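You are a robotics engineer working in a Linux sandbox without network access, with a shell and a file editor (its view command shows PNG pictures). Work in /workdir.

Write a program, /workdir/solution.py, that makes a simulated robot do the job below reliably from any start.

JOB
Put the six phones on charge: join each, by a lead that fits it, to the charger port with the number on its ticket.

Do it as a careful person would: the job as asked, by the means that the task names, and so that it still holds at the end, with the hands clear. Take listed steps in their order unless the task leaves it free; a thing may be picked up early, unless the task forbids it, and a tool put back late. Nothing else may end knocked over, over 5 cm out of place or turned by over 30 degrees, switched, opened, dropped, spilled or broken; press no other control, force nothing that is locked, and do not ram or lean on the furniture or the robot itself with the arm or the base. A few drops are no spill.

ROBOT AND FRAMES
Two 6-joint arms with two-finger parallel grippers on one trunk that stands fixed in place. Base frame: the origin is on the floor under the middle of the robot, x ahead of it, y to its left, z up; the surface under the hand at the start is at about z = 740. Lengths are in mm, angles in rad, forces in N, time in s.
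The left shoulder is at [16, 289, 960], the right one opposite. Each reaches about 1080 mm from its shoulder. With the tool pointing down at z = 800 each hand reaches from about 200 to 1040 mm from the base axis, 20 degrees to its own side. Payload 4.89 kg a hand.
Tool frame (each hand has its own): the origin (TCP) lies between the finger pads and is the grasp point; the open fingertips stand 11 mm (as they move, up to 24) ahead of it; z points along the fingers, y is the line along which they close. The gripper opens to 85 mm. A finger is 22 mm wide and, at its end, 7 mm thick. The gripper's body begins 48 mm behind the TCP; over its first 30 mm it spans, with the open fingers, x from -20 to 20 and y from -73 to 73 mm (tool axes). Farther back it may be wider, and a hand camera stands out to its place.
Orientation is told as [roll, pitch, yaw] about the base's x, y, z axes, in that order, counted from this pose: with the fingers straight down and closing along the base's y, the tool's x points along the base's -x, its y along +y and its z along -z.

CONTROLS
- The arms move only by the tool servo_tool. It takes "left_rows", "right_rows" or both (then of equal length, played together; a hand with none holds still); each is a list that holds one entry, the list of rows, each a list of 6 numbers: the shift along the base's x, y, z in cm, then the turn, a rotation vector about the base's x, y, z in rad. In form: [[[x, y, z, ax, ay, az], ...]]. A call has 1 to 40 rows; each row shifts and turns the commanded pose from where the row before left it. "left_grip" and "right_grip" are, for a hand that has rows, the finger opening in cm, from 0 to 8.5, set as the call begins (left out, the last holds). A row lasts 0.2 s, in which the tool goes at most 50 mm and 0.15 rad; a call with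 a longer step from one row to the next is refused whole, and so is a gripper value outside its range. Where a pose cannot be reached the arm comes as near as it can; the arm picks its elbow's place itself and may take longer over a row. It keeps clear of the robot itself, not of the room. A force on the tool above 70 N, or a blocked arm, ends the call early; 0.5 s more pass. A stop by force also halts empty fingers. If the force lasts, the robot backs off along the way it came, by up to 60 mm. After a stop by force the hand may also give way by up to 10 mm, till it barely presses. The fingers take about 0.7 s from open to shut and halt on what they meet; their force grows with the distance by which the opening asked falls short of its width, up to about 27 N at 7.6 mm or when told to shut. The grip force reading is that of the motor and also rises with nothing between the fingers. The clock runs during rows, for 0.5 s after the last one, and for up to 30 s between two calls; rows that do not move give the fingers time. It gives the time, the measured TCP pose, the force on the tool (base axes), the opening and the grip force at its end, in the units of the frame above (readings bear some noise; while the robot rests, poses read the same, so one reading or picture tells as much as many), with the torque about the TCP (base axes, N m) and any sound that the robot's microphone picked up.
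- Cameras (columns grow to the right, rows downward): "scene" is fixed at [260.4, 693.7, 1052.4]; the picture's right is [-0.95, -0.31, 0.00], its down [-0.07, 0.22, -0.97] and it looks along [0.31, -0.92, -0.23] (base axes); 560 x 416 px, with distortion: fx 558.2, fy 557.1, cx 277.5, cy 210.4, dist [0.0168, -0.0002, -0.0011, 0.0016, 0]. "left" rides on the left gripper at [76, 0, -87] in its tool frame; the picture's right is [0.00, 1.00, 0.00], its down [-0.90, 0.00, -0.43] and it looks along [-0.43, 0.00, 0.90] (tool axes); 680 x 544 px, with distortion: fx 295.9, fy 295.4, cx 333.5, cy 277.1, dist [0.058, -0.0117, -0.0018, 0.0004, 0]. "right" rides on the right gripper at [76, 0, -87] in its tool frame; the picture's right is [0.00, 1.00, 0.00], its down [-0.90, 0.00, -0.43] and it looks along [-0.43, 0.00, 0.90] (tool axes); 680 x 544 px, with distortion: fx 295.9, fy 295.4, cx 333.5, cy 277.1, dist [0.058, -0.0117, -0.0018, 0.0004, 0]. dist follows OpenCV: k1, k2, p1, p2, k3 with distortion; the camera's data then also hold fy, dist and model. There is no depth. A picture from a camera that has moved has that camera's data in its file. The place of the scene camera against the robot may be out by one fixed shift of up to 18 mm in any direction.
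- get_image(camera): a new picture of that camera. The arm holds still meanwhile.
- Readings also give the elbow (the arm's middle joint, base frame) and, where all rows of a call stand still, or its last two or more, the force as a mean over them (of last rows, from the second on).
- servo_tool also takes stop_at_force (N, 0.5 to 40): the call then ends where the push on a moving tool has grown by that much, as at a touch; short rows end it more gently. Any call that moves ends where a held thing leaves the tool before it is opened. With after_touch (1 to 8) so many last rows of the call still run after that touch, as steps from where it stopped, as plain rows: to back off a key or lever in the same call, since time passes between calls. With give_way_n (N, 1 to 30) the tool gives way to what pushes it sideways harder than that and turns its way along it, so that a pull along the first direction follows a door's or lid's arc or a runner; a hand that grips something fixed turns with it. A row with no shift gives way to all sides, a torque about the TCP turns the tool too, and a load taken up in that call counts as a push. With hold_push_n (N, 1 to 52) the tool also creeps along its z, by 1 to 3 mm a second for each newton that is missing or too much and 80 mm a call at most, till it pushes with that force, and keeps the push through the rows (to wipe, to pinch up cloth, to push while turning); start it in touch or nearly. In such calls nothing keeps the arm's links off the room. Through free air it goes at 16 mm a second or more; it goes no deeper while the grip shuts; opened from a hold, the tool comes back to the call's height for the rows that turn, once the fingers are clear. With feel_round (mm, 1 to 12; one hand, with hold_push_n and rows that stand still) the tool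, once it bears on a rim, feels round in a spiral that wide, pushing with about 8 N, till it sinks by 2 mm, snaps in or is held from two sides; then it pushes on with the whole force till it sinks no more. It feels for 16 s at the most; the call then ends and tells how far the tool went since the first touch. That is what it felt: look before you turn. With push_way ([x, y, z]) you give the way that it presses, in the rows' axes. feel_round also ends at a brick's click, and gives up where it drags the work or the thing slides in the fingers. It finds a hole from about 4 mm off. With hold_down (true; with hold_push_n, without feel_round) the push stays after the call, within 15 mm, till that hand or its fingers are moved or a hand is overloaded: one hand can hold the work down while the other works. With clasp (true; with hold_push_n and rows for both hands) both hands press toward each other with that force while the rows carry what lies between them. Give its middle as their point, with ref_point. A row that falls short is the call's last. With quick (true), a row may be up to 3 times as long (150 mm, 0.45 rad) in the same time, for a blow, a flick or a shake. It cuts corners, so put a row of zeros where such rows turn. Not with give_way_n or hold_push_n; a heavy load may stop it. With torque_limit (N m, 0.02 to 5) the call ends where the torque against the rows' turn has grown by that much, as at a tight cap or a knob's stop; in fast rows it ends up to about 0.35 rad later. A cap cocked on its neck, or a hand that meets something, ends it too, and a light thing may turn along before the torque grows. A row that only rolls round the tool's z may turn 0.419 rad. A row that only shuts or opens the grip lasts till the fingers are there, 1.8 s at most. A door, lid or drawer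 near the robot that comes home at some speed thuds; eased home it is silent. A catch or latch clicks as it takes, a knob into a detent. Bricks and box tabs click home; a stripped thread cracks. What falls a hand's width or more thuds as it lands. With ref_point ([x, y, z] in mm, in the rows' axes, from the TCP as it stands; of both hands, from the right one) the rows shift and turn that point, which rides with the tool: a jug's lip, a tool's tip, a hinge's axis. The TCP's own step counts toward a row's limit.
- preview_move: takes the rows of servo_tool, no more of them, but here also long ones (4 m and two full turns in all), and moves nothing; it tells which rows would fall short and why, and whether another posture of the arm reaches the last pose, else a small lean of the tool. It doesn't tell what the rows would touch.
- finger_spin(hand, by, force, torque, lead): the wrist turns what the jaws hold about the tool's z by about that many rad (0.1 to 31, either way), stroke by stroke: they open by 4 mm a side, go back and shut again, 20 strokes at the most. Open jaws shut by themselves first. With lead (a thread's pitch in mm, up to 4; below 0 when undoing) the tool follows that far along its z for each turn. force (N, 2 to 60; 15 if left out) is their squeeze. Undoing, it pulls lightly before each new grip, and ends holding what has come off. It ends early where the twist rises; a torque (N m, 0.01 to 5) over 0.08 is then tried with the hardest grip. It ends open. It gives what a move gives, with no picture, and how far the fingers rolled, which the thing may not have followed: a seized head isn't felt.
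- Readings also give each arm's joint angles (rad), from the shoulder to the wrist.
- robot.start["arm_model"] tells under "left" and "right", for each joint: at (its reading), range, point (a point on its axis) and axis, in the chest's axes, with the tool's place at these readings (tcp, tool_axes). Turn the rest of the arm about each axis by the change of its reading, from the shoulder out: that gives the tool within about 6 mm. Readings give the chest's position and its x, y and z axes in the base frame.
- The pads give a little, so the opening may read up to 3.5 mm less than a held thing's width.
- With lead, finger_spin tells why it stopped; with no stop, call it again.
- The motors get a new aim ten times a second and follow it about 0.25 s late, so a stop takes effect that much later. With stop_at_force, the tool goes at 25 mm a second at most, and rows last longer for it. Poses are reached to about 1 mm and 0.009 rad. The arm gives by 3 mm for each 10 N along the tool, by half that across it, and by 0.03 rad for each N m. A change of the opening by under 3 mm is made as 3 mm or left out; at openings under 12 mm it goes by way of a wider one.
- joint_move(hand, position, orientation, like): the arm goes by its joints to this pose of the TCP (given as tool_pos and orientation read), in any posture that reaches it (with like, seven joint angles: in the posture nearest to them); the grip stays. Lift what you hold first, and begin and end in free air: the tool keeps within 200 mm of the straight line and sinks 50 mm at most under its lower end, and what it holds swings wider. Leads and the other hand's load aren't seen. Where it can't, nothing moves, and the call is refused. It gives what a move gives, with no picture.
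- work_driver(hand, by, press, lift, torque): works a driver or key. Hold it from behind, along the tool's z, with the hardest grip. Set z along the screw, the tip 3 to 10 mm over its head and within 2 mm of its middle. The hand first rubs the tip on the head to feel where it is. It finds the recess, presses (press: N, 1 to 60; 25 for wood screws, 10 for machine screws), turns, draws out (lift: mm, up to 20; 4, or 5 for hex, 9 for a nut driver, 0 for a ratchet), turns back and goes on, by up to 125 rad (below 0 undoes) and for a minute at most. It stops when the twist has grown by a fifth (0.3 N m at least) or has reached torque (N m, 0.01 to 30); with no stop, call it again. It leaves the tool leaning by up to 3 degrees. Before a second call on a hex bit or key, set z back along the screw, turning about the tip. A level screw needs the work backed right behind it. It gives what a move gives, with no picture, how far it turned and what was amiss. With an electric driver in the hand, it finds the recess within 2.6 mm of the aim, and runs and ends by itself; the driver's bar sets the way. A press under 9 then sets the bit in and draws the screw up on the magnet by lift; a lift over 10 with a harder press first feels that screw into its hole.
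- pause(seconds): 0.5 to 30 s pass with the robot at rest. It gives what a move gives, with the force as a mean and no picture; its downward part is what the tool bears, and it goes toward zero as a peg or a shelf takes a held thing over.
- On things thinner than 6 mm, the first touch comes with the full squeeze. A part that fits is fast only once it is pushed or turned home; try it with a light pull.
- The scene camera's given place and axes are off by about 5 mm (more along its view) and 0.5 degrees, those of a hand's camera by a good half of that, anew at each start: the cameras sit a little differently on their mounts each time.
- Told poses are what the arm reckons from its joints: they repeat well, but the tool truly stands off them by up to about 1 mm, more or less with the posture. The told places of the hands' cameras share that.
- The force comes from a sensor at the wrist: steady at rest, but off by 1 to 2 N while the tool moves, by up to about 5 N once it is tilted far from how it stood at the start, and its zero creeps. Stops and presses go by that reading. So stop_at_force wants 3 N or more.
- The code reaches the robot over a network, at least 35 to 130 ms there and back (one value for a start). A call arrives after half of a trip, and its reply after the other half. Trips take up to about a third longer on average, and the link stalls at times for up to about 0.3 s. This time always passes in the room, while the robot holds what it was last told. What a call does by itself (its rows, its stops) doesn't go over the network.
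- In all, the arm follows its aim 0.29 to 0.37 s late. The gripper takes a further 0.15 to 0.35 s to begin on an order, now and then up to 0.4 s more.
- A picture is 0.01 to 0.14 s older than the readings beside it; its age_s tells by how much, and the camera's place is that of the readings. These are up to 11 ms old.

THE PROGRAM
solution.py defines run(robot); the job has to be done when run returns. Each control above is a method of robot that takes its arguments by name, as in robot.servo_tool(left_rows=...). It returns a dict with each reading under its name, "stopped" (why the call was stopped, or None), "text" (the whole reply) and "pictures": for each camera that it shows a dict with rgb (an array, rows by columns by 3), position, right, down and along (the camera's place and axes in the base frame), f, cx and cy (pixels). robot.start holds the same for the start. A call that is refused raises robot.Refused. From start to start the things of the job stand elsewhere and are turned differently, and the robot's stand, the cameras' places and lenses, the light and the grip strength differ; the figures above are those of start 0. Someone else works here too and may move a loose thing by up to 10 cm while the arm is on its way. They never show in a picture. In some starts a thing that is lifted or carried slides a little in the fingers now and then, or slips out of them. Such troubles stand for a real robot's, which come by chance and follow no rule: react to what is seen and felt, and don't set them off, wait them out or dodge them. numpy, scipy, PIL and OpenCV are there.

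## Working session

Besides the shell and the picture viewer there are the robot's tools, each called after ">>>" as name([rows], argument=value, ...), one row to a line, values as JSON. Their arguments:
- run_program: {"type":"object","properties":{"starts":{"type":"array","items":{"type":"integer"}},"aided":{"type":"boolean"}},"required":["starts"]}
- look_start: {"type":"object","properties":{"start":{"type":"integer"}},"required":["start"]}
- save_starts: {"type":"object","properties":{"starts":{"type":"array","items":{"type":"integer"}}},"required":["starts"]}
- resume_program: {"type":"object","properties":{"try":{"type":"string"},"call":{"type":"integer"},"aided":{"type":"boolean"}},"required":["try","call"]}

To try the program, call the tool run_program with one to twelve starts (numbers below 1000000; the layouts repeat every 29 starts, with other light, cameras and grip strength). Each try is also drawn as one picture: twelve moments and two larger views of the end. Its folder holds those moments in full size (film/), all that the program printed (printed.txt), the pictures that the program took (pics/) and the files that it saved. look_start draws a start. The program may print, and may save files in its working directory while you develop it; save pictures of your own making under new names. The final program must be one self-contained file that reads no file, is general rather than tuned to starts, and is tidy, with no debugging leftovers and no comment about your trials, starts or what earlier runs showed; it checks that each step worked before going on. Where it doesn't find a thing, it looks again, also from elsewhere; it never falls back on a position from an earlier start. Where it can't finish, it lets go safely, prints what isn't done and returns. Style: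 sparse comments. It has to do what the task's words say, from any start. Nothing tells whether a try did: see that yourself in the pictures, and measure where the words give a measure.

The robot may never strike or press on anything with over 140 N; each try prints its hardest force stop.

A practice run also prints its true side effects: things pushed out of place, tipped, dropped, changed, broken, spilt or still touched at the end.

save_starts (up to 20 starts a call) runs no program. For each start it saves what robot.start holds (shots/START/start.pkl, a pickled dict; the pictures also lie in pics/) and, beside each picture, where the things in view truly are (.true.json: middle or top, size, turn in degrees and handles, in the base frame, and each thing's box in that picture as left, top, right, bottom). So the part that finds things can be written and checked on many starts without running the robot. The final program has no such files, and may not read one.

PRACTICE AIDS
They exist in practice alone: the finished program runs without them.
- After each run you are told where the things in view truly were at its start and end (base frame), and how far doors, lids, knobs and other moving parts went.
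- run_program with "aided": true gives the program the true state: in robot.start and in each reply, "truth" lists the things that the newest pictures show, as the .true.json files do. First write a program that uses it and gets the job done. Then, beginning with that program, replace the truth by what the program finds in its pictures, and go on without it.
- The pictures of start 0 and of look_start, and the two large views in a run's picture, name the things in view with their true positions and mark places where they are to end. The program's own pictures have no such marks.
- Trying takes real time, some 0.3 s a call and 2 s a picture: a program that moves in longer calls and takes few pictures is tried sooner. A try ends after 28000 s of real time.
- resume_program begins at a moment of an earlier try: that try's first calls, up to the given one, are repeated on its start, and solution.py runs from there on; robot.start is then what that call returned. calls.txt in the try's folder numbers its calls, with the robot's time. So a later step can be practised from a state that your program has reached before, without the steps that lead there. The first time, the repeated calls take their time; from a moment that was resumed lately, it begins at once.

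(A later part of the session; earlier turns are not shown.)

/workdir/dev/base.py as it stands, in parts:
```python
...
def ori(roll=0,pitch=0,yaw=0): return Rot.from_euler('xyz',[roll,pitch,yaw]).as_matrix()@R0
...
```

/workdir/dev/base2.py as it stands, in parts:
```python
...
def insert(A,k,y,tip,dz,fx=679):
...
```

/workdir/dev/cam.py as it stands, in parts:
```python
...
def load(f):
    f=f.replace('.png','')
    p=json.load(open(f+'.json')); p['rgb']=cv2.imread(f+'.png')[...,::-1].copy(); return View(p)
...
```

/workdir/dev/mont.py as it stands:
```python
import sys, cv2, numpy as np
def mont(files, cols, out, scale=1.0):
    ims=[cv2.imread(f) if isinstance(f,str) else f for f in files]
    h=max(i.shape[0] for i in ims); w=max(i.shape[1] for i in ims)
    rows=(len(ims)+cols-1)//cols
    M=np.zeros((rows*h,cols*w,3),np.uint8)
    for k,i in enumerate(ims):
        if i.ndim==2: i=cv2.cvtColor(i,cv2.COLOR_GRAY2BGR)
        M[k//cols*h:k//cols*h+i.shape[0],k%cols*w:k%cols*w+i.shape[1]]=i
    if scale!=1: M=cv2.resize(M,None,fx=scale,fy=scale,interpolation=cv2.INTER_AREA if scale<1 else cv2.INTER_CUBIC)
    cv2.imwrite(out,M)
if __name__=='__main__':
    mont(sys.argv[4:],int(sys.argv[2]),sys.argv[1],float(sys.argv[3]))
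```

View /workdir/out/m1.png

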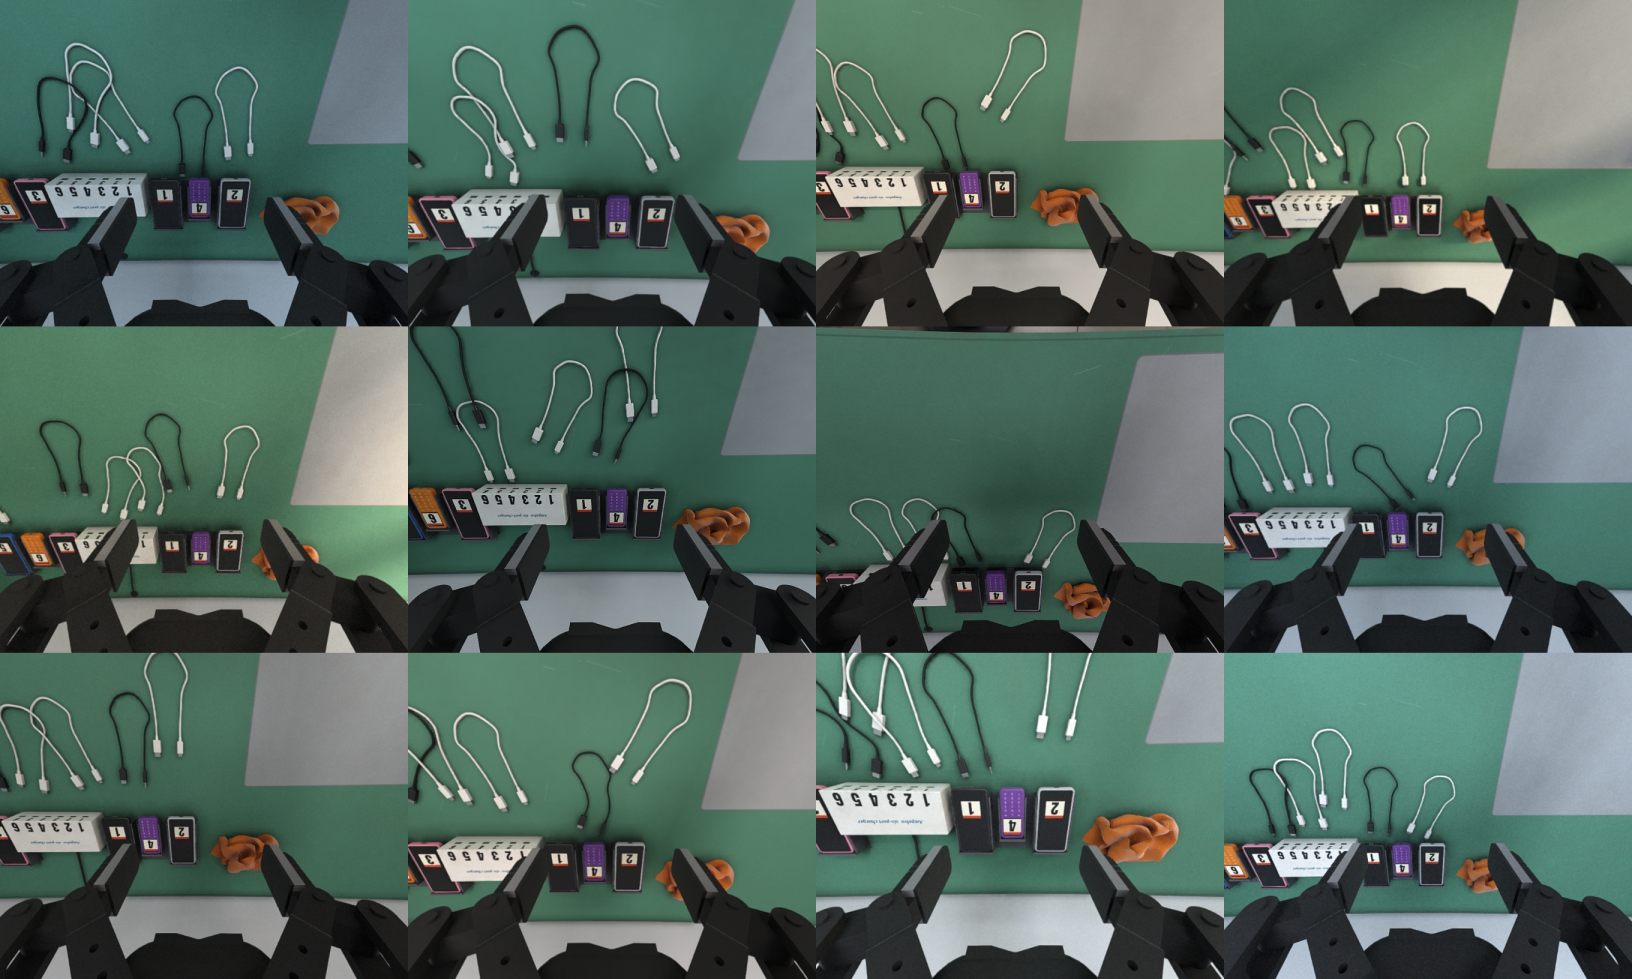

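```bash
cd /workdir; python3 dev/mont.py out/m1.png 3 0.85 $(ls runs/004_start0/pics/*.png | grep -v 000_); ls runs/010_start0/pics/*.png runs/005_start0/pics/*.png; cat runs/004_start0/calls.txt | head -40
```

```text
runs/005_start0/pics/000_left.png
runs/005_start0/pics/000_right.png
runs/005_start0/pics/000_scene.png
runs/005_start0/pics/022_left.png
runs/005_start0/pics/026_left.png
runs/005_start0/pics/028_left.png
runs/005_start0/pics/030_left.png
runs/005_start0/pics/032_left.png
runs/005_start0/pics/033_scene.png
runs/010_start0/pics/000_left.png
runs/010_start0/pics/000_right.png
runs/010_start0/pics/000_scene.png
runs/010_start0/pics/010_left.png
runs/010_start0/pics/020_left.png
runs/010_start0/pics/030_left.png
runs/010_start0/pics/042_left.png
runs/010_start0/pics/044_left.png
runs/010_start0/pics/045_scene.png
runs/010_start0/pics/054_left.png
runs/010_start0/pics/069_left.png
runs/010_start0/pics/079_left.png
runs/010_start0/pics/090_left.png
runs/010_start0/pics/093_left.png
runs/010_start0/pics/094_scene.png
1 3.1 s servo_tool
2 5.0 s servo_tool
3 5.1 s get_image
4 6.2 s servo_tool
5 6.3 s get_image
6 8.0 s servo_tool
7 8.1 s get_image
8 9.8 s servo_tool
9 9.9 s get_image
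10 11.6 s servo_tool
11 11.7 s get_image
12 12.8 s servo_tool
13 12.9 s get_image
14 14.5 s servo_tool
15 14.6 s get_image
16 16.2 s servo_tool
17 16.2 s get_image
18 19.4 s servo_tool
19 19.4 s get_image
20 22.6 s servo_tool
21 22.6 s get_image
22 26.2 s servo_tool
23 26.2 s get_image
24 29.8 s servo_tool
25 29.8 s get_image
```

View /workdir/out/m1.png

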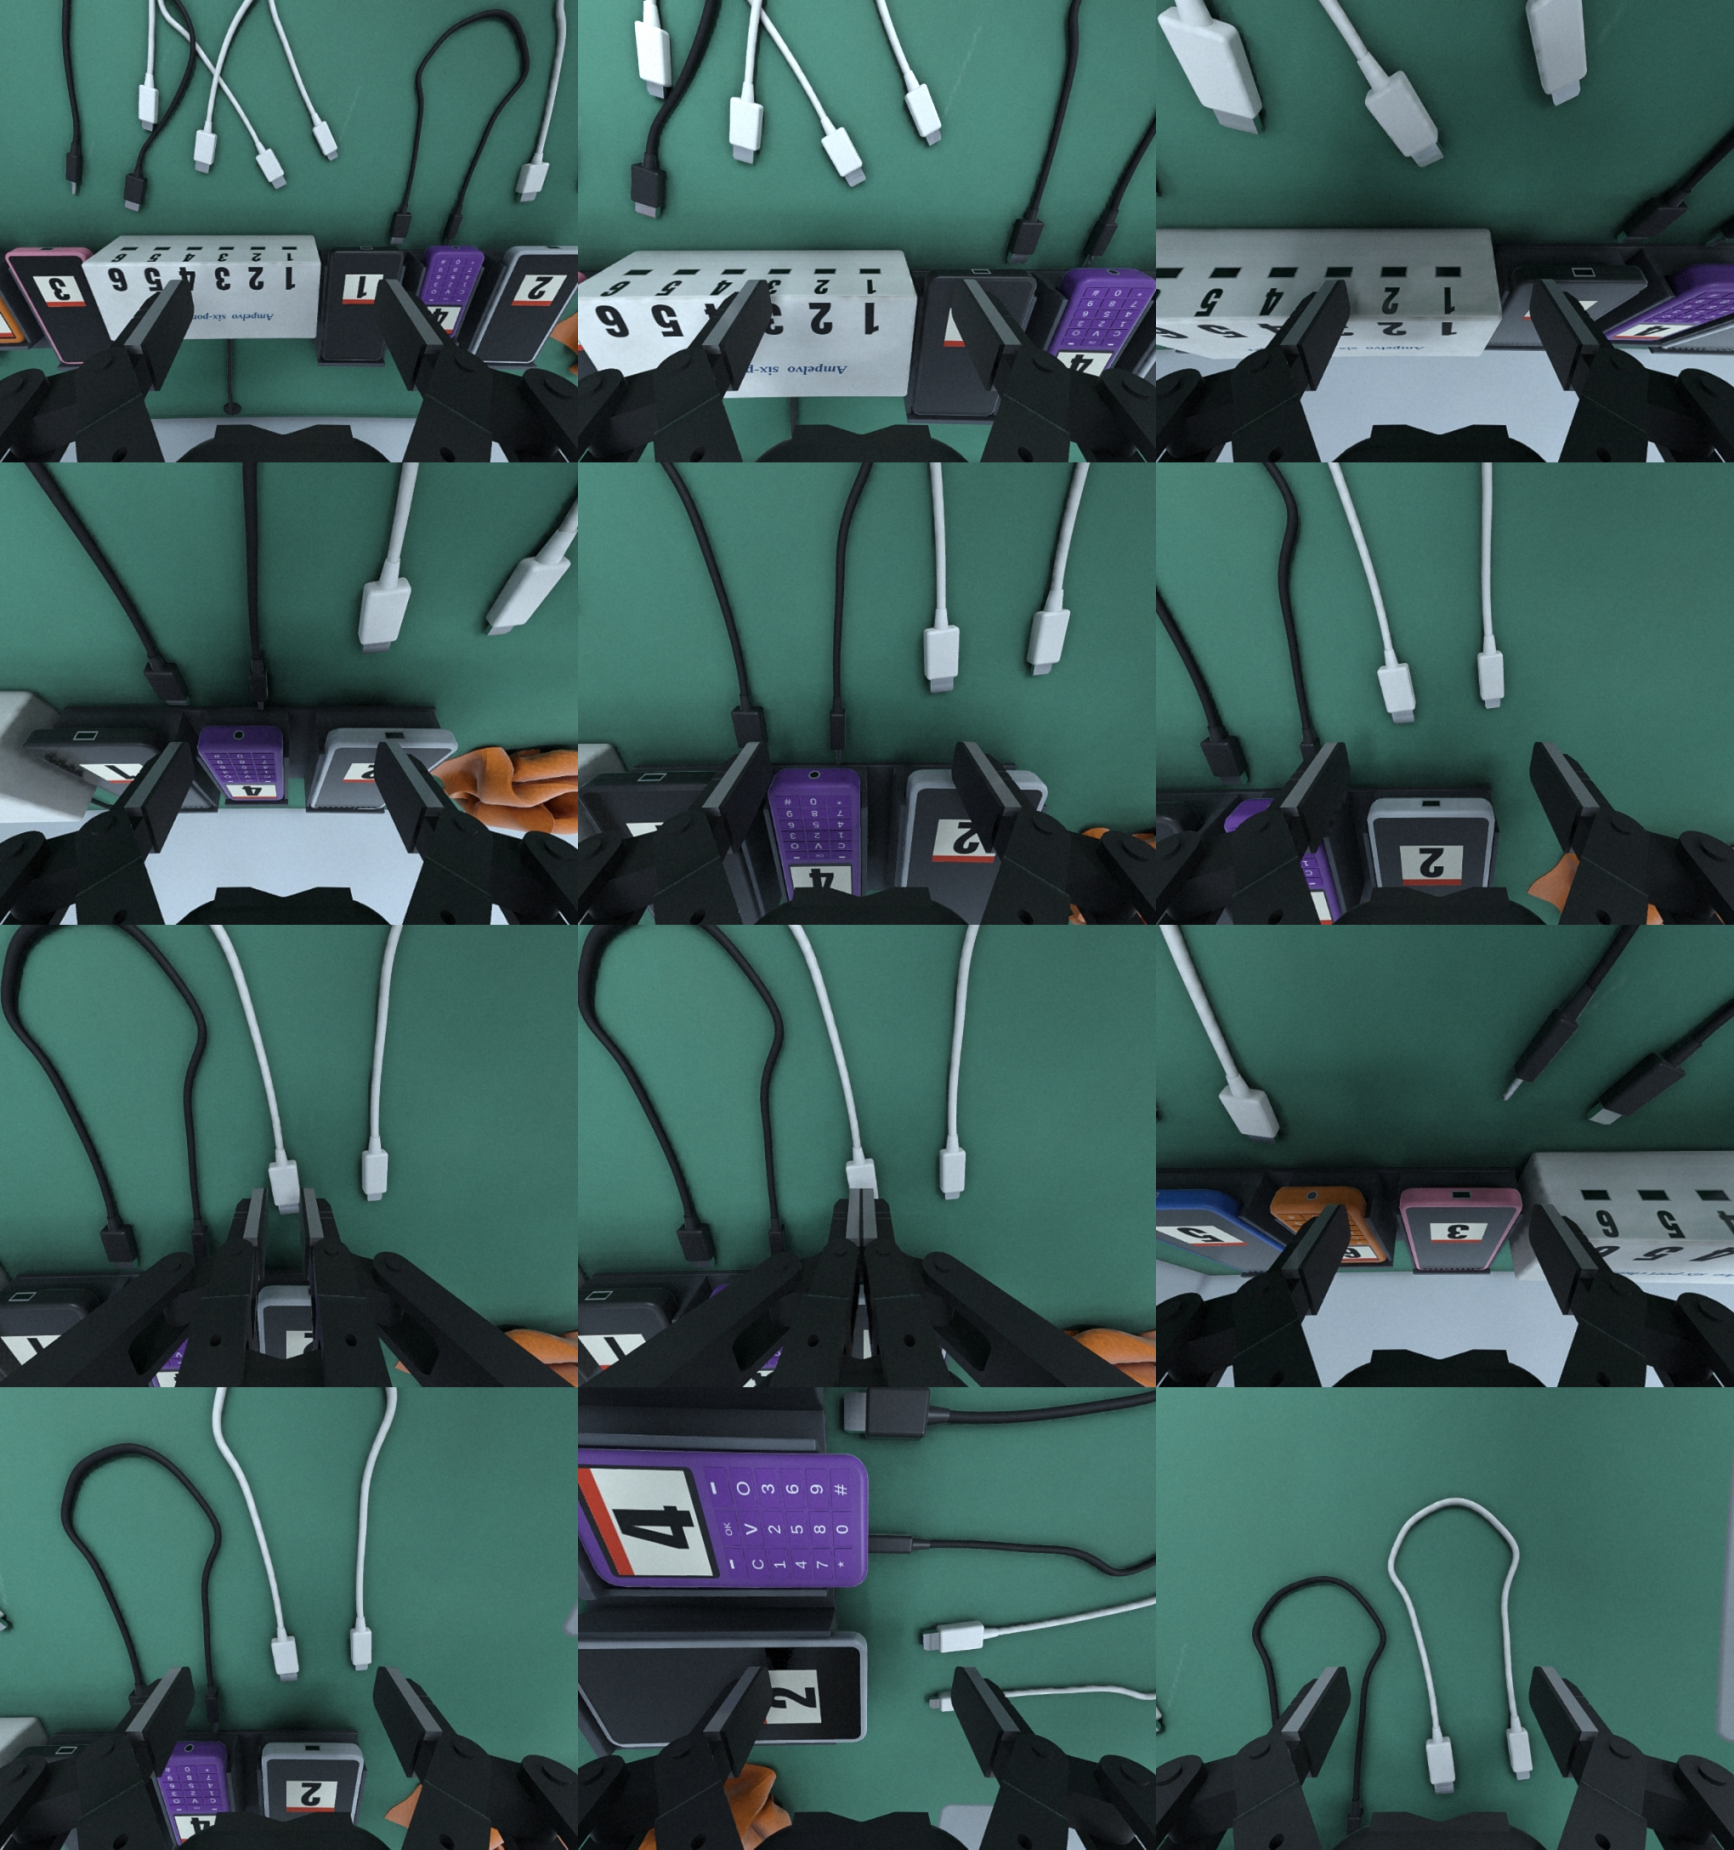

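```bash
cd /workdir; python3 dev/mont.py out/m1.png 3 0.85 $(ls runs/010_start0/pics/*.png | grep -v 000_)
```

```text
(no output)
```

View /workdir/out/m1.png

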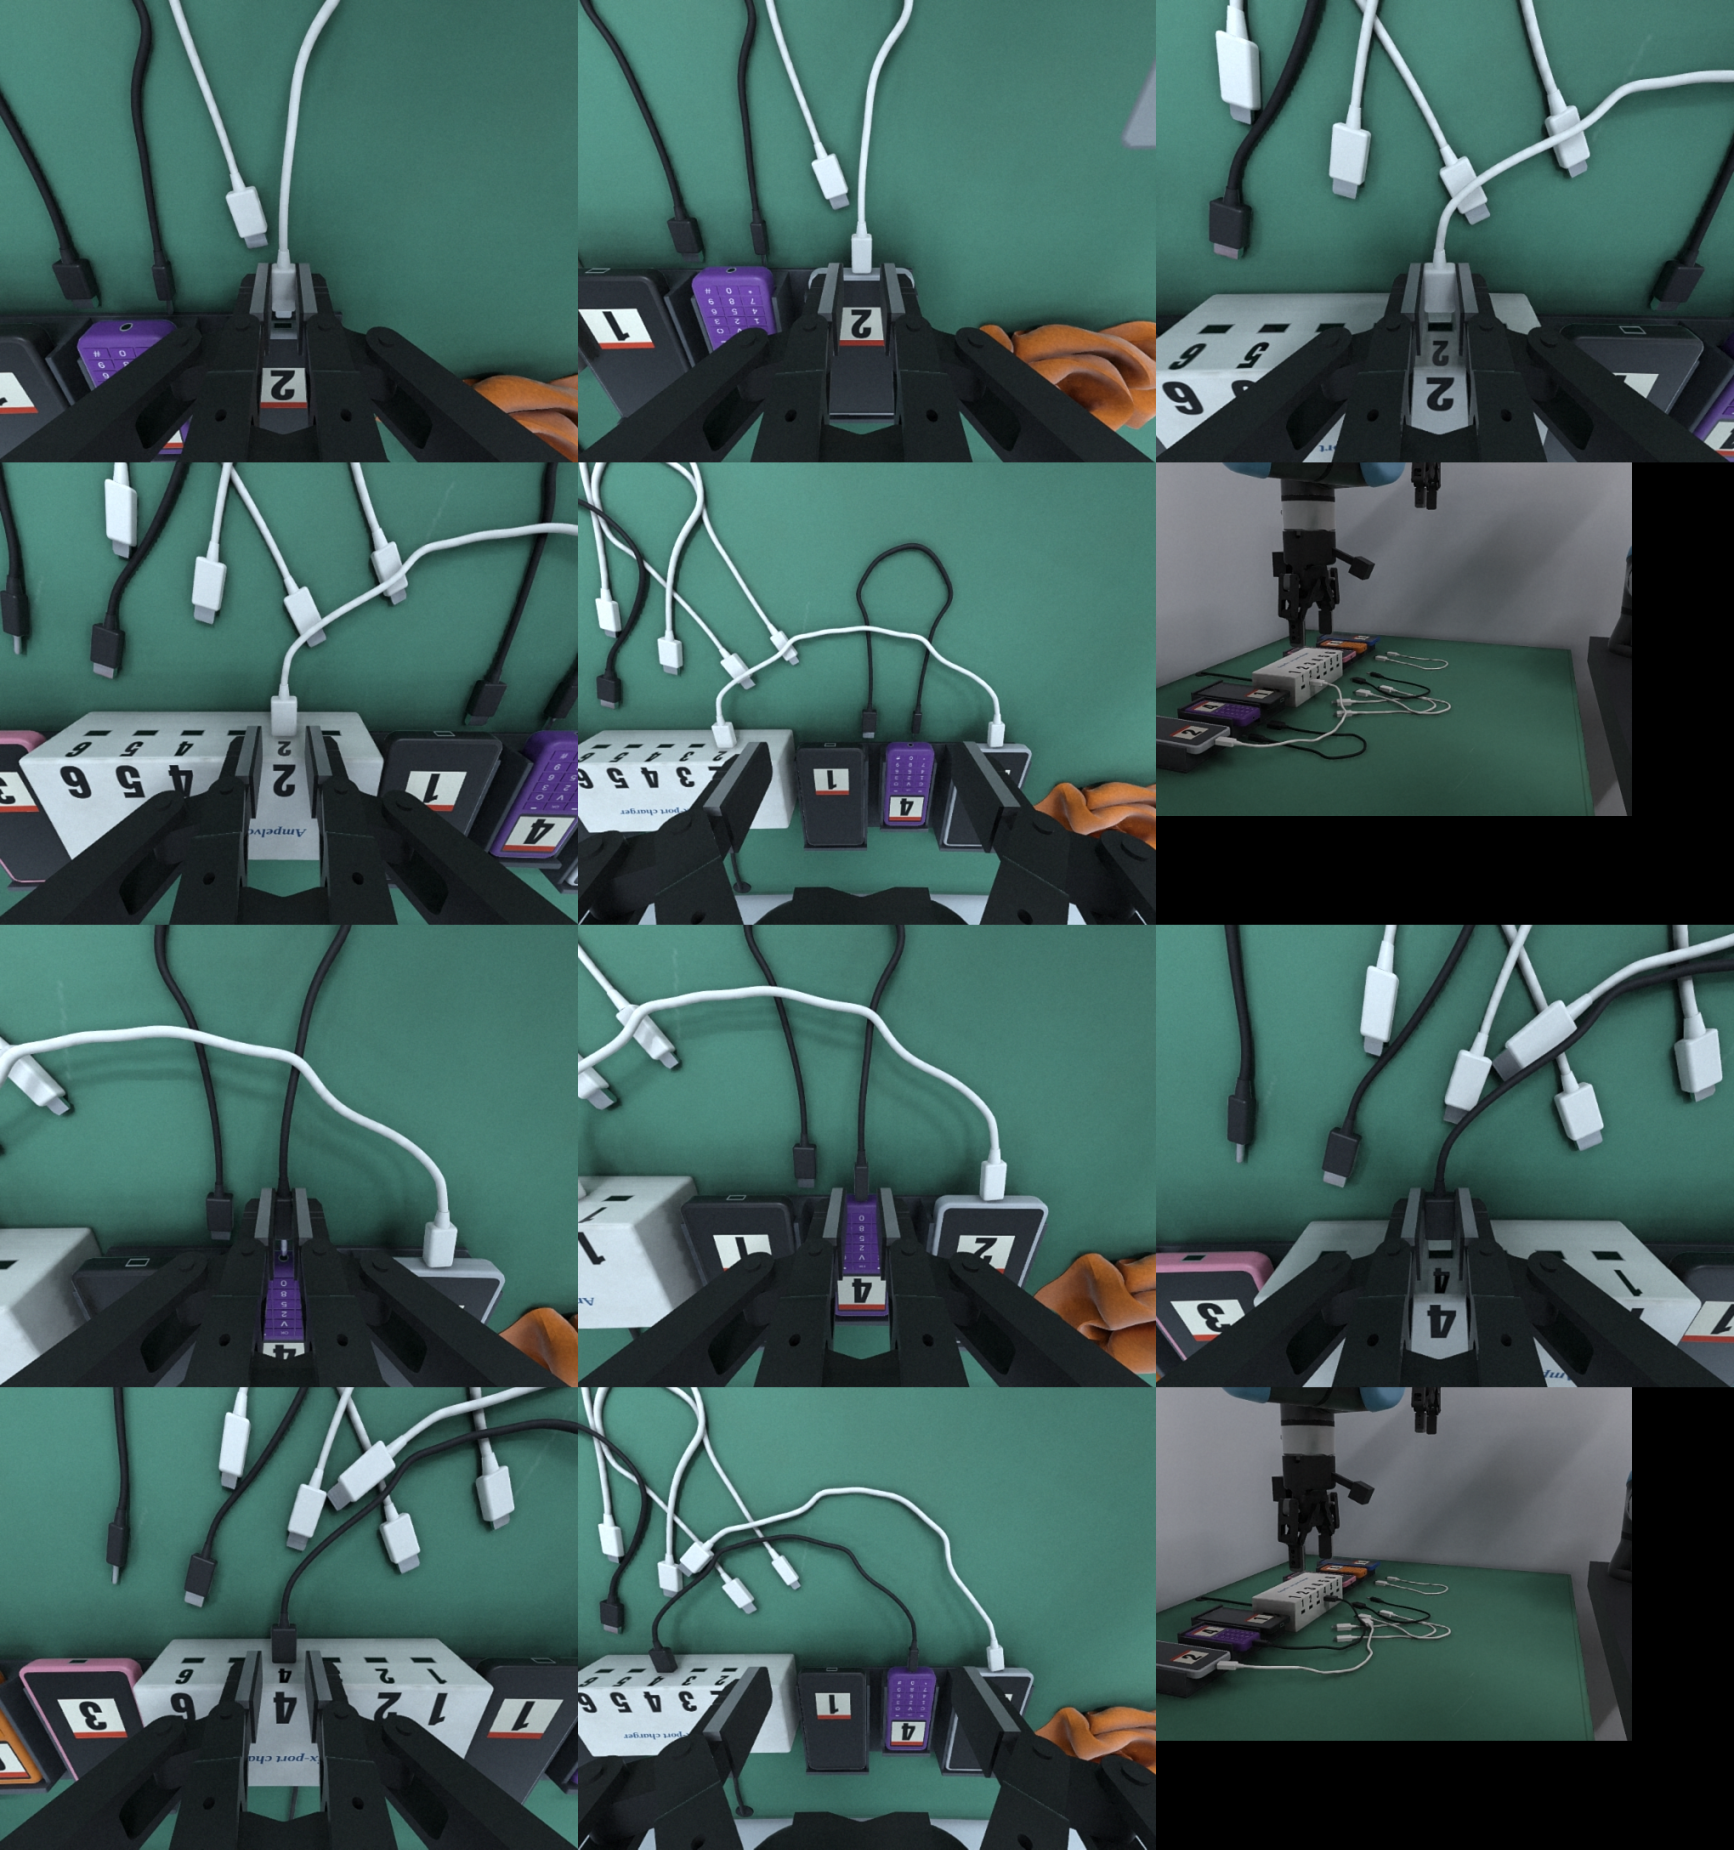

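```bash
cd /workdir; cut -c1-170 runs/010_start0/printed.txt | grep -v "^    \[" | head -90; python3 - <<'E'
import json,pickle,numpy as np,sys
sys.path.insert(0,'dev')
from base import ori
for s in range(0,32,3):
    t=json.load(open(f'shots/{s}/pics/000_left.true.json'))['things']
    d=pickle.load(open(f'shots/{s}/start.pkl','rb'))
    p=d['pictures']['left']; R=ori(*d['left_orientation'])
    print(s,[x['foot_top_z'][0] for x in t if 'foot_top_z' in x][:3], d['left_tool_pos'], d['right_tool_pos'], (R.T@(np.array(p['position'])-d['left_tool_pos'])).round(1), (R.T@np.array(p['along'])).round(3), p['f'],p['cx'],p['cy'],p['rgb'].shape)
E
```

```text
down     p=[609.2, 227.6, 765.2] o=[-0.002, -0.002, 0.139] F=[-0.4, -0.1, 0.7] T=[0.01, -0.06, 0.0] w=22.0 g=0.1 []
grip     p=[609.2, 227.6, 765.4] o=[-0.002, -0.004, 0.139] F=[-0.4, -0.1, 1.1] T=[0.02, -0.07, 0.0] w=12.4 g=26.3 []
pre      p=[648.4, 195.6, 793.1] o=[0.0, 0.0, 0.004] F=[-0.7, 0.0, 0.2] T=[0.01, -0.09, 0.0] w=12.4 g=27.1 []
in0      p=[651.4, 195.7, 793.0] o=[0.0, 0.0, 0.004] F=[-0.6, 0.2, 0.5] T=[-0.03, -0.08, -0.01] w=12.4 g=26.2 []
in1      p=[654.6, 195.4, 793.6] o=[0.0, 0.0, 0.004] F=[-2.6, -0.4, 0.7] T=[0.0, 0.01, -0.01] w=12.4 g=27.0 []
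in2      p=[655.8, 195.6, 793.7] o=[0.002, 0.005, 0.004] F=[-6.7, -0.1, 1.3] T=[0.01, 0.06, -0.01] w=12.4 g=27.6 []
in3      p=[657.4, 195.8, 793.7] o=[0.0, 0.009, 0.004] F=[-10.7, -0.3, 2.1] T=[-0.02, 0.11, -0.02] w=12.4 g=26.7 []
in4      p=[661.3, 195.3, 793.6] o=[0.0, 0.009, 0.004] F=[-8.6, -0.5, 1.0] T=[0.01, 0.05, 0.0] w=12.4 g=26.7 ['heard: snap']
relax    p=[661.2, 195.4, 793.4] o=[0.0, 0.0, 0.003] F=[-1.0, -0.6, -0.4] T=[0.03, -0.03, 0.0] w=12.4 g=27.0 []
open     p=[661.2, 195.4, 793.4] o=[0.0, 0.0, 0.003] F=[-0.4, -0.3, 0.2] T=[0.04, -0.07, 0.0] w=18.3 g=0.0 []
up       p=[661.3, 195.5, 828.9] o=[0.0, 0.0, 0.003] F=[-0.3, 0.4, -0.4] T=[-0.06, -0.04, 0.0] w=18.3 g=0.0 []
down     p=[619.6, 172.5, 766.2] o=[0.002, -0.002, 0.328] F=[-0.1, 0.1, 1.5] T=[-0.01, -0.01, 0.01] w=26.4 g=0.1 []
grip     p=[619.3, 173.3, 765.7] o=[0.002, -0.002, 0.328] F=[0.0, 0.2, 0.1] T=[-0.02, -0.02, 0.02] w=16.1 g=26.8 []
pre      p=[647.6, -75.3, 792.6] o=[-0.002, 0.002, 0.004] F=[-0.5, -0.3, 0.4] T=[0.06, -0.08, -0.01] w=16.1 g=26.8 []
in0      p=[651.0, -75.1, 792.7] o=[-0.002, 0.002, 0.004] F=[-1.0, 0.0, 0.3] T=[0.01, -0.15, -0.01] w=16.1 g=27.1 []
in1      p=[653.3, -75.5, 792.7] o=[-0.002, 0.003, 0.004] F=[-3.3, -0.1, 0.9] T=[0.0, -0.11, -0.01] w=16.1 g=26.6 []
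in2      p=[654.7, -75.1, 792.9] o=[-0.002, 0.005, 0.003] F=[-7.3, 1.6, 1.6] T=[-0.01, 0.01, 0.02] w=16.1 g=27.0 []
in3      p=[656.5, -75.1, 792.9] o=[-0.002, 0.009, 0.003] F=[-9.9, 0.9, 2.4] T=[-0.03, 0.09, 0.0] w=16.1 g=26.6 []
in4      p=[658.0, -75.1, 793.3] o=[0.002, 0.014, 0.003] F=[-15.9, 2.5, 4.6] T=[0.02, 0.21, 0.04] w=16.1 g=26.5 []
in5      p=[661.9, -75.2, 793.0] o=[0.002, 0.011, 0.004] F=[-12.2, 2.8, 3.2] T=[0.04, 0.09, 0.0] w=16.1 g=26.5 ['heard: snap']
relax    p=[661.7, -75.1, 792.8] o=[-0.002, 0.002, 0.004] F=[-1.5, 0.5, 0.1] T=[-0.02, -0.08, -0.04] w=16.1 g=26.9 []
open     p=[661.7, -75.1, 792.8] o=[-0.002, 0.002, 0.004] F=[-0.6, 0.0, 0.2] T=[0.0, -0.08, 0.0] w=22.0 g=0.1 []
up       p=[661.5, -74.9, 828.2] o=[-0.002, 0.002, 0.004] F=[-0.3, 0.3, 0.0] T=[-0.04, -0.04, -0.01] w=22.0 g=0.0 []
down     p=[661.7, 120.3, 765.3] o=[0.001, 0.0, -0.031] F=[0.3, -0.1, 0.9] T=[0.03, 0.04, 0.02] w=19.5 g=0.0 []
grip     p=[661.7, 120.3, 765.1] o=[0.001, 0.0, -0.031] F=[-0.1, -0.2, 0.7] T=[0.04, -0.02, 0.01] w=8.7 g=27.2 []
pre      p=[640.2, 109.7, 793.4] o=[0.0, 0.0, 0.001] F=[-0.4, 0.0, 0.0] T=[0.0, -0.07, 0.0] w=8.7 g=26.9 []
in0      p=[642.8, 109.5, 793.2] o=[0.0, 0.0, 0.001] F=[-0.2, 0.1, 0.2] T=[-0.02, -0.04, 0.0] w=8.7 g=26.5 []
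in1      p=[646.2, 109.4, 793.0] o=[0.0, 0.0, 0.001] F=[-0.4, -0.1, 0.0] T=[0.02, -0.04, -0.01] w=8.7 g=27.5 []
in2      p=[648.6, 109.4, 792.6] o=[0.0, 0.002, 0.001] F=[-2.1, 0.4, 0.0] T=[0.03, -0.07, 0.01] w=8.7 g=27.0 []
in3      p=[650.7, 110.0, 792.8] o=[0.0, 0.003, 0.002] F=[-6.2, 0.8, 1.6] T=[-0.02, -0.04, 0.03] w=8.7 g=26.7 []
in4      p=[653.7, 110.5, 792.7] o=[0.0, 0.003, 0.002] F=[-5.0, -0.4, 1.0] T=[0.03, 0.03, -0.01] w=8.7 g=26.6 []
in5      p=[655.4, 110.3, 792.7] o=[0.002, 0.008, 0.004] F=[-11.8, 2.0, 2.1] T=[0.05, 0.08, 0.06] w=8.7 g=27.2 []
in6      p=[656.4, 110.3, 792.8] o=[0.002, 0.012, 0.004] F=[-15.8, 1.6, 2.7] T=[0.03, 0.17, 0.04] w=8.7 g=26.7 []
in7      p=[660.4, 110.1, 792.8] o=[0.002, 0.009, 0.002] F=[-13.1, 1.3, 1.9] T=[0.04, 0.05, 0.02] w=8.7 g=26.6 ['heard: snap']
relax    p=[660.2, 110.3, 792.7] o=[0.0, 0.002, 0.002] F=[-2.0, 0.0, -1.2] T=[0.03, -0.02, -0.01] w=8.7 g=26.5 []
open     p=[660.2, 110.2, 792.7] o=[0.0, 0.002, 0.002] F=[-0.6, -0.1, -0.1] T=[0.01, -0.09, 0.0] w=14.9 g=0.0 []
up       p=[659.7, 110.5, 828.3] o=[0.0, 0.0, 0.002] F=[0.2, -0.1, -0.2] T=[0.02, 0.03, -0.02] w=14.9 g=0.1 []
down     p=[658.4, 69.0, 765.5] o=[0.0, 0.002, -0.051] F=[-0.1, 0.3, 0.2] T=[-0.04, -0.02, 0.01] w=26.0 g=0.1 []
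grip     p=[658.4, 69.1, 765.4] o=[0.0, 0.002, -0.051] F=[-0.4, 0.3, 0.3] T=[-0.04, -0.05, 0.01] w=16.1 g=27.0 []
pre      p=[646.1, -135.2, 792.6] o=[-0.004, 0.0, -0.003] F=[-0.1, -0.4, 0.5] T=[0.07, -0.02, 0.0] w=16.1 g=26.3 []
in0      p=[649.0, -135.1, 793.0] o=[-0.004, 0.0, -0.003] F=[-0.5, -0.2, 0.2] T=[0.04, -0.08, 0.0] w=16.1 g=26.7 []
in1      p=[650.9, -135.5, 792.9] o=[-0.004, 0.001, -0.005] F=[-2.7, 0.0, 0.1] T=[-0.04, -0.09, -0.03] w=16.1 g=26.7 []
in2      p=[652.8, -135.0, 792.9] o=[-0.002, 0.005, -0.003] F=[-7.3, 1.5, 1.2] T=[0.08, 0.02, 0.03] w=16.1 g=26.5 []
in3      p=[654.5, -134.9, 793.1] o=[0.0, 0.009, -0.002] F=[-11.6, 3.8, 1.3] T=[0.07, 0.09, 0.08] w=16.1 g=27.0 []
in4      p=[655.6, -134.9, 793.2] o=[0.0, 0.012, -0.003] F=[-15.5, 3.6, 2.4] T=[0.07, 0.21, 0.08] w=16.1 g=26.8 []
in5      p=[659.6, -135.0, 793.0] o=[0.002, 0.01, -0.002] F=[-13.9, 4.1, 3.6] T=[0.11, 0.11, 0.09] w=16.1 g=26.9 ['heard: snap']
relax    p=[659.4, -134.9, 792.8] o=[0.0, 0.002, -0.002] F=[-2.9, 2.7, 0.7] T=[0.09, -0.03, 0.05] w=16.1 g=26.6 []
open     p=[659.4, -135.0, 792.8] o=[0.0, 0.002, -0.002] F=[-0.3, -0.2, 0.3] T=[0.02, -0.06, 0.0] w=22.0 g=0.1 []
up       p=[659.8, -135.2, 828.1] o=[-0.002, 0.002, -0.002] F=[-0.2, 0.2, 0.0] T=[-0.03, -0.04, 0.0] w=22.0 g=0.1 []
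0 [740.0, 740.0, 740.0] [549.3, 113.3, 1049.3] [520.8, -306.4, 1106.7] [ 76.2  -1.1 -86.6] [-0.432 -0.     0.902] 295.9 333.5 277.1 (544, 680, 3)
3 [740.0, 740.0, 740.0] [611.8, 177.9, 1102.7] [654.1, -465.8, 1058.0] [ 77.9   0.3 -86.8] [-0.429  0.     0.903] 295.9 333.5 277.1 (544, 680, 3)
6 [740.0, 740.0, 740.0] [519.7, 211.4, 1013.6] [658.9, -310.7, 1047.4] [ 77.3  -1.2 -86.6] [-0.431 -0.002  0.902] 295.9 333.5 277.1 (544, 680, 3)
9 [740.0, 740.0, 740.0] [525.6, 195.5, 1035.2] [616.5, -384.9, 1020.7] [ 76.8  -1.1 -86.6] [-0.429  0.001  0.903] 295.9 333.5 277.1 (544, 680, 3)
12 [740.0, 740.0, 740.0] [623.0, 198.4, 1054.1] [667.1, -390.7, 1088.3] [ 76.1   1.2 -86.9] [-0.429 -0.001  0.903] 295.9 333.5 277.1 (544, 680, 3)
15 [740.0, 740.0, 740.0] [643.4, 231.8, 1019.4] [640.6, -313.4, 1053.7] [ 76.6  -1.7 -86.9] [-0.43  -0.     0.903] 295.9 333.5 277.1 (544, 680, 3)
18 [740.0, 740.0, 740.0] [545.6, 129.0, 1104.0] [607.7, -355.2, 1093.5] [ 76.2   1.  -86.7] [-0.431 -0.001  0.902] 295.9 333.5 277.1 (544, 680, 3)
21 [740.0, 740.0, 740.0] [607.2, 215.3, 1011.9] [641.6, -267.3, 1021.1] [ 77.5   0.6 -86.9] [-0.43   0.     0.903] 295.9 333.5 277.1 (544, 680, 3)
24 [740.0, 740.0, 740.0] [547.4, 121.8, 1071.8] [542.7, -280.6, 1012.7] [ 75.2   0.4 -86.8] [-0.43   0.001  0.903] 295.9 333.5 277.1 (544, 680, 3)
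27 [740.0, 740.0, 740.0] [678.4, 206.8, 1024.7] [527.0, -335.0, 1091.9] [ 76.5  -1.5 -86.8] [-0.431  0.001  0.902] 295.9 333.5 277.1 (544, 680, 3)
30 [740.0, 740.0, 740.0] [638.2, 229.3, 1104.1] [557.1, -238.1, 1061.8] [ 76.2  -1.4 -86.6] [-0.431  0.     0.902] 295.9 333.5 277.1 (544, 680, 3)
```

View /workdir/out/a.png

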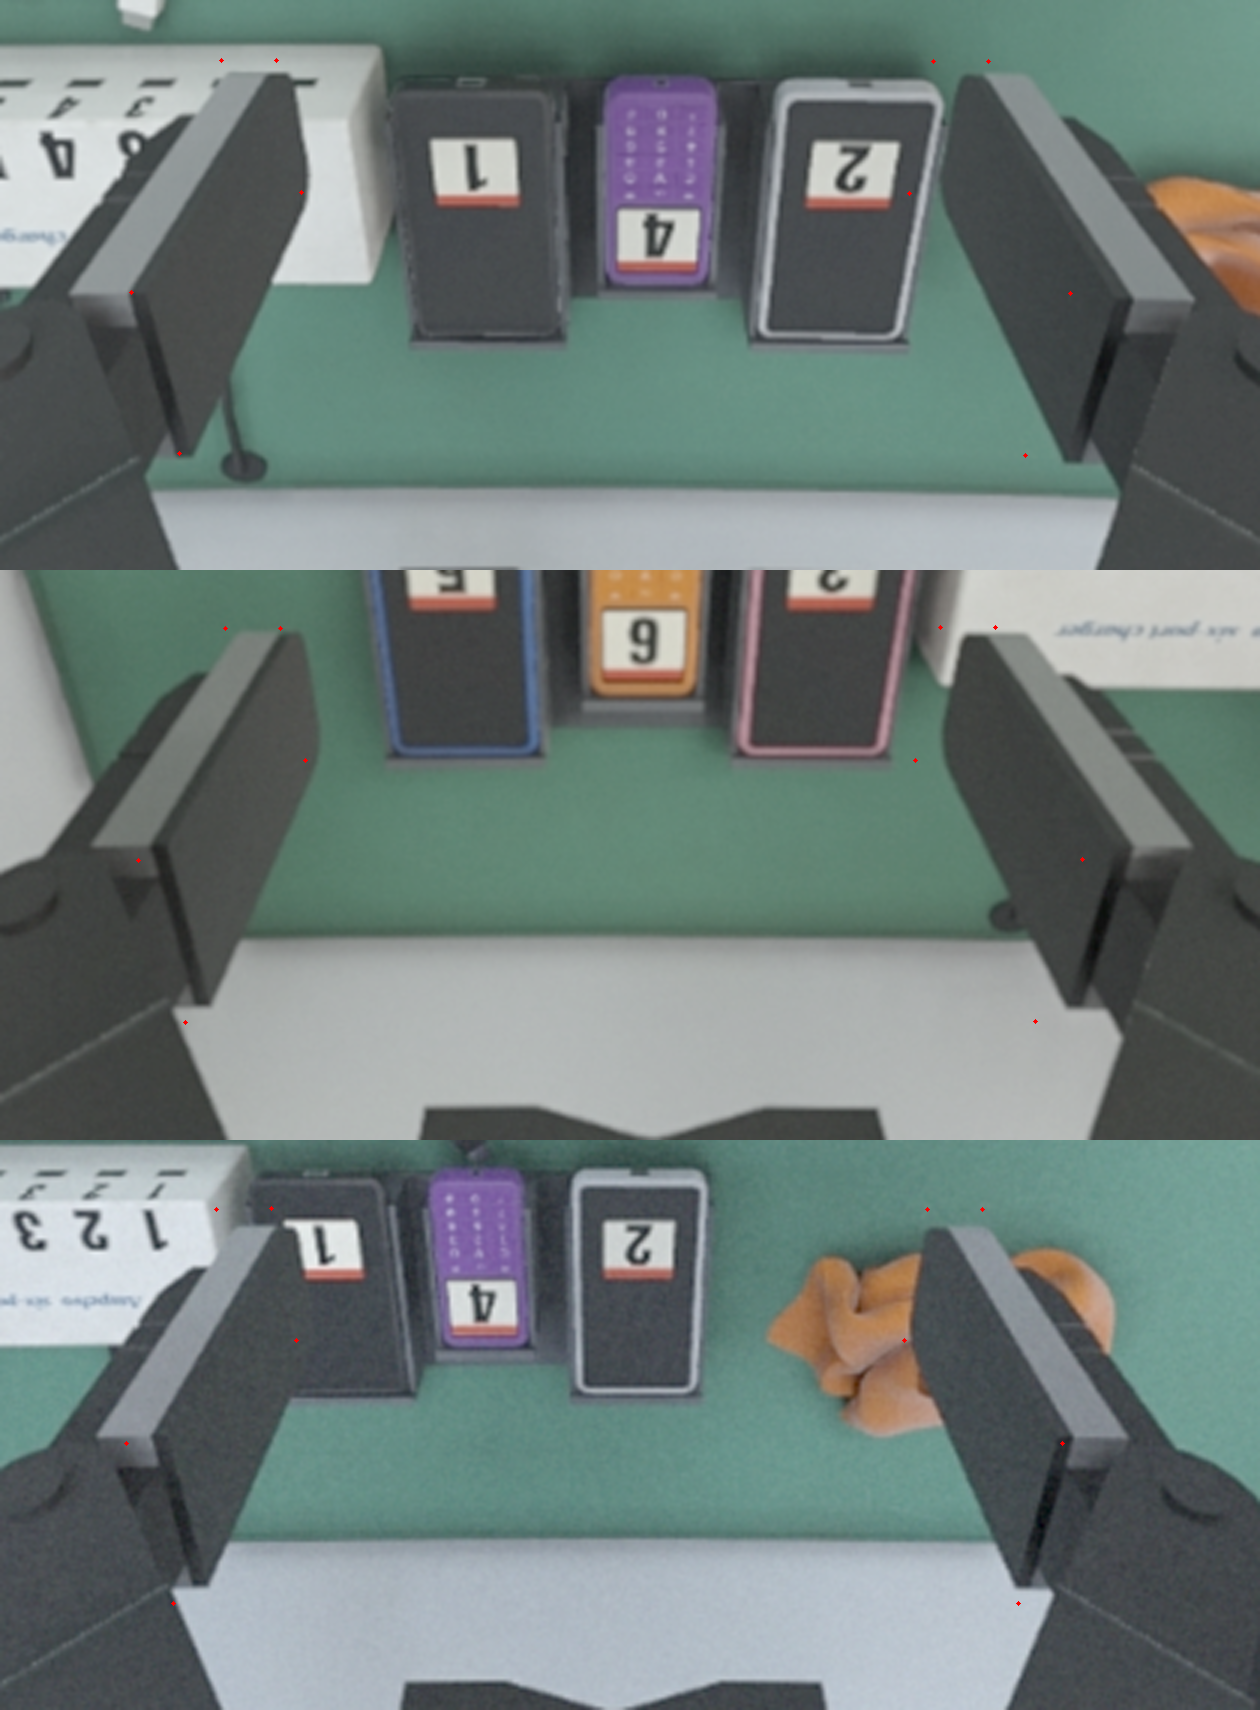

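```bash
cd /workdir; python3 - <<'E'
import pickle
d=pickle.load(open('shots/0/start.pkl','rb'))
print(d.keys()); import pprint; pprint.pprint(d['arm_model']); print({k:v for k,v in d['pictures']['left'].items() if k!='rgb'})
E
cat runs/004_start0/pics/004_left.json; ls runs/004_start0
```

```text
dict_keys(['stopped', 'text', 'time', 'left_tool_pos', 'left_orientation', 'left_force', 'left_wrist_torque', 'left_gripper_width', 'left_grasp_force', 'left_joint angles', 'left_elbow', 'right_tool_pos', 'right_orientation', 'right_force', 'right_wrist_torque', 'right_gripper_width', 'right_grasp_force', 'right_joint angles', 'right_elbow', 'chest position', 'chest axes', 'pictures', 'arm_model'])
{'left': {'at': [0.32568, 0.18745, 0.0, 1.60483, 1.7928, 1.5708, 0.32638],
          'axis': [[0.0, 0.0, -1.0],
                   [0.3199, 0.9474, 0.0],
                   [0.0, 0.0, 0.0],
                   [0.3199, 0.9474, 0.0],
                   [-0.3199, -0.9474, 0.0],
                   [0.9474, -0.3199, 0.0003],
                   [-0.0003, 0.0001, 1.0]],
          'point': [[60.0, 420.0, 0.0],
                    [15.9, 289.3, 0.0],
                    [15.9, 289.3, 0.0],
                    [132.8, 388.0, 417.5],
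                    [495.1, 265.7, 331.4],
                    [454.5, 145.3, 331.4],
                    [549.3, 113.3, 231.4]],
          'range': [[-2.96706, 2.96706],
                    [-1.65806, 1.95477],
                    [0.0, 0.0],
                    [0.03491, 2.86234],
                    [-1.15192, 4.76475],
                    [-2.96706, 2.96706],
                    [-3.05433, 3.05433]],
          'slides': [False, False, False, False, False, False, False],
          'tcp': [549.3, 113.3, 89.4],
          'tool_axes': [[-1.0, -0.0007, -0.0003],
                        [-0.0007, 1.0, -0.0001],
                        [0.0003, -0.0001, -1.0]]},
 'right': {'at': [-0.04485, -0.0836, 0.0, 1.74376, 1.66155, 1.57097, -0.04643],
           'axis': [[0.0, 0.0, 1.0],
                    [0.0449, 0.999, 0.0],
                    [0.0, 0.0, 0.0],
                    [0.0449, 0.999, 0.0],
                    [-0.0449, -0.999, 0.0],
                    [-0.999, 0.0449, -0.0015],
                    [0.0014, -0.0002, -1.0]],
           'point': [[60.0, -420.0, 0.0],
                     [66.2, -282.1, 0.0],
                     [66.2, -282.1, 0.0],
                     [24.9, -411.4, 423.5],
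                     [414.9, -428.9, 388.5],
                     [420.6, -302.1, 388.5],
                     [520.7, -306.6, 288.7]],
           'range': [[-2.96706, 2.96706],
                     [-1.65806, 1.95477],
                     [0.0, 0.0],
                     [0.03491, 2.86234],
                     [-1.15192, 4.76475],
                     [-2.96706, 2.96706],
                     [-3.05433, 3.05433]],
           'slides': [False, False, False, False, False, False, False],
           'tcp': [520.9, -306.6, 146.6],
           'tool_axes': [[-1.0, -0.0015, -0.0014],
                         [-0.0015, 1.0, -0.0002],
                         [0.0014, -0.0002, -1.0]]}}
{'position': array([ 473.1,  112.2, 1135.9]), 'right': array([-6.e-04,  1.e+00, -5.e-04]), 'down': array([9.019e-01, 7.000e-04, 4.319e-01]), 'along': array([ 4.319e-01, -3.000e-04, -9.019e-01]), 'f': 295.9, 'cx': 333.5, 'cy': 277.1, 'fy': 295.4, 'dist': array([ 0.058 , -0.0117, -0.0018,  0.0004,  0.    ]), 'model': 'radial', 'age_s': 0.03}
{"position": [564.0, -51.8, 986.6], "right": [-0.0, 1.0, 0.0015], "down": [0.9028, -0.0007, 0.4301], "along": [0.4301, 0.0014, -0.9028], "f": 295.9, "cx": 333.5, "cy": 277.1, "fy": 295.4, "dist": [0.058, -0.0117, -0.0018, 0.0004, 0], "model": "radial", "age_s": 0.044}calls.txt
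film
film.png
pics
printed.txt
solution.py
```

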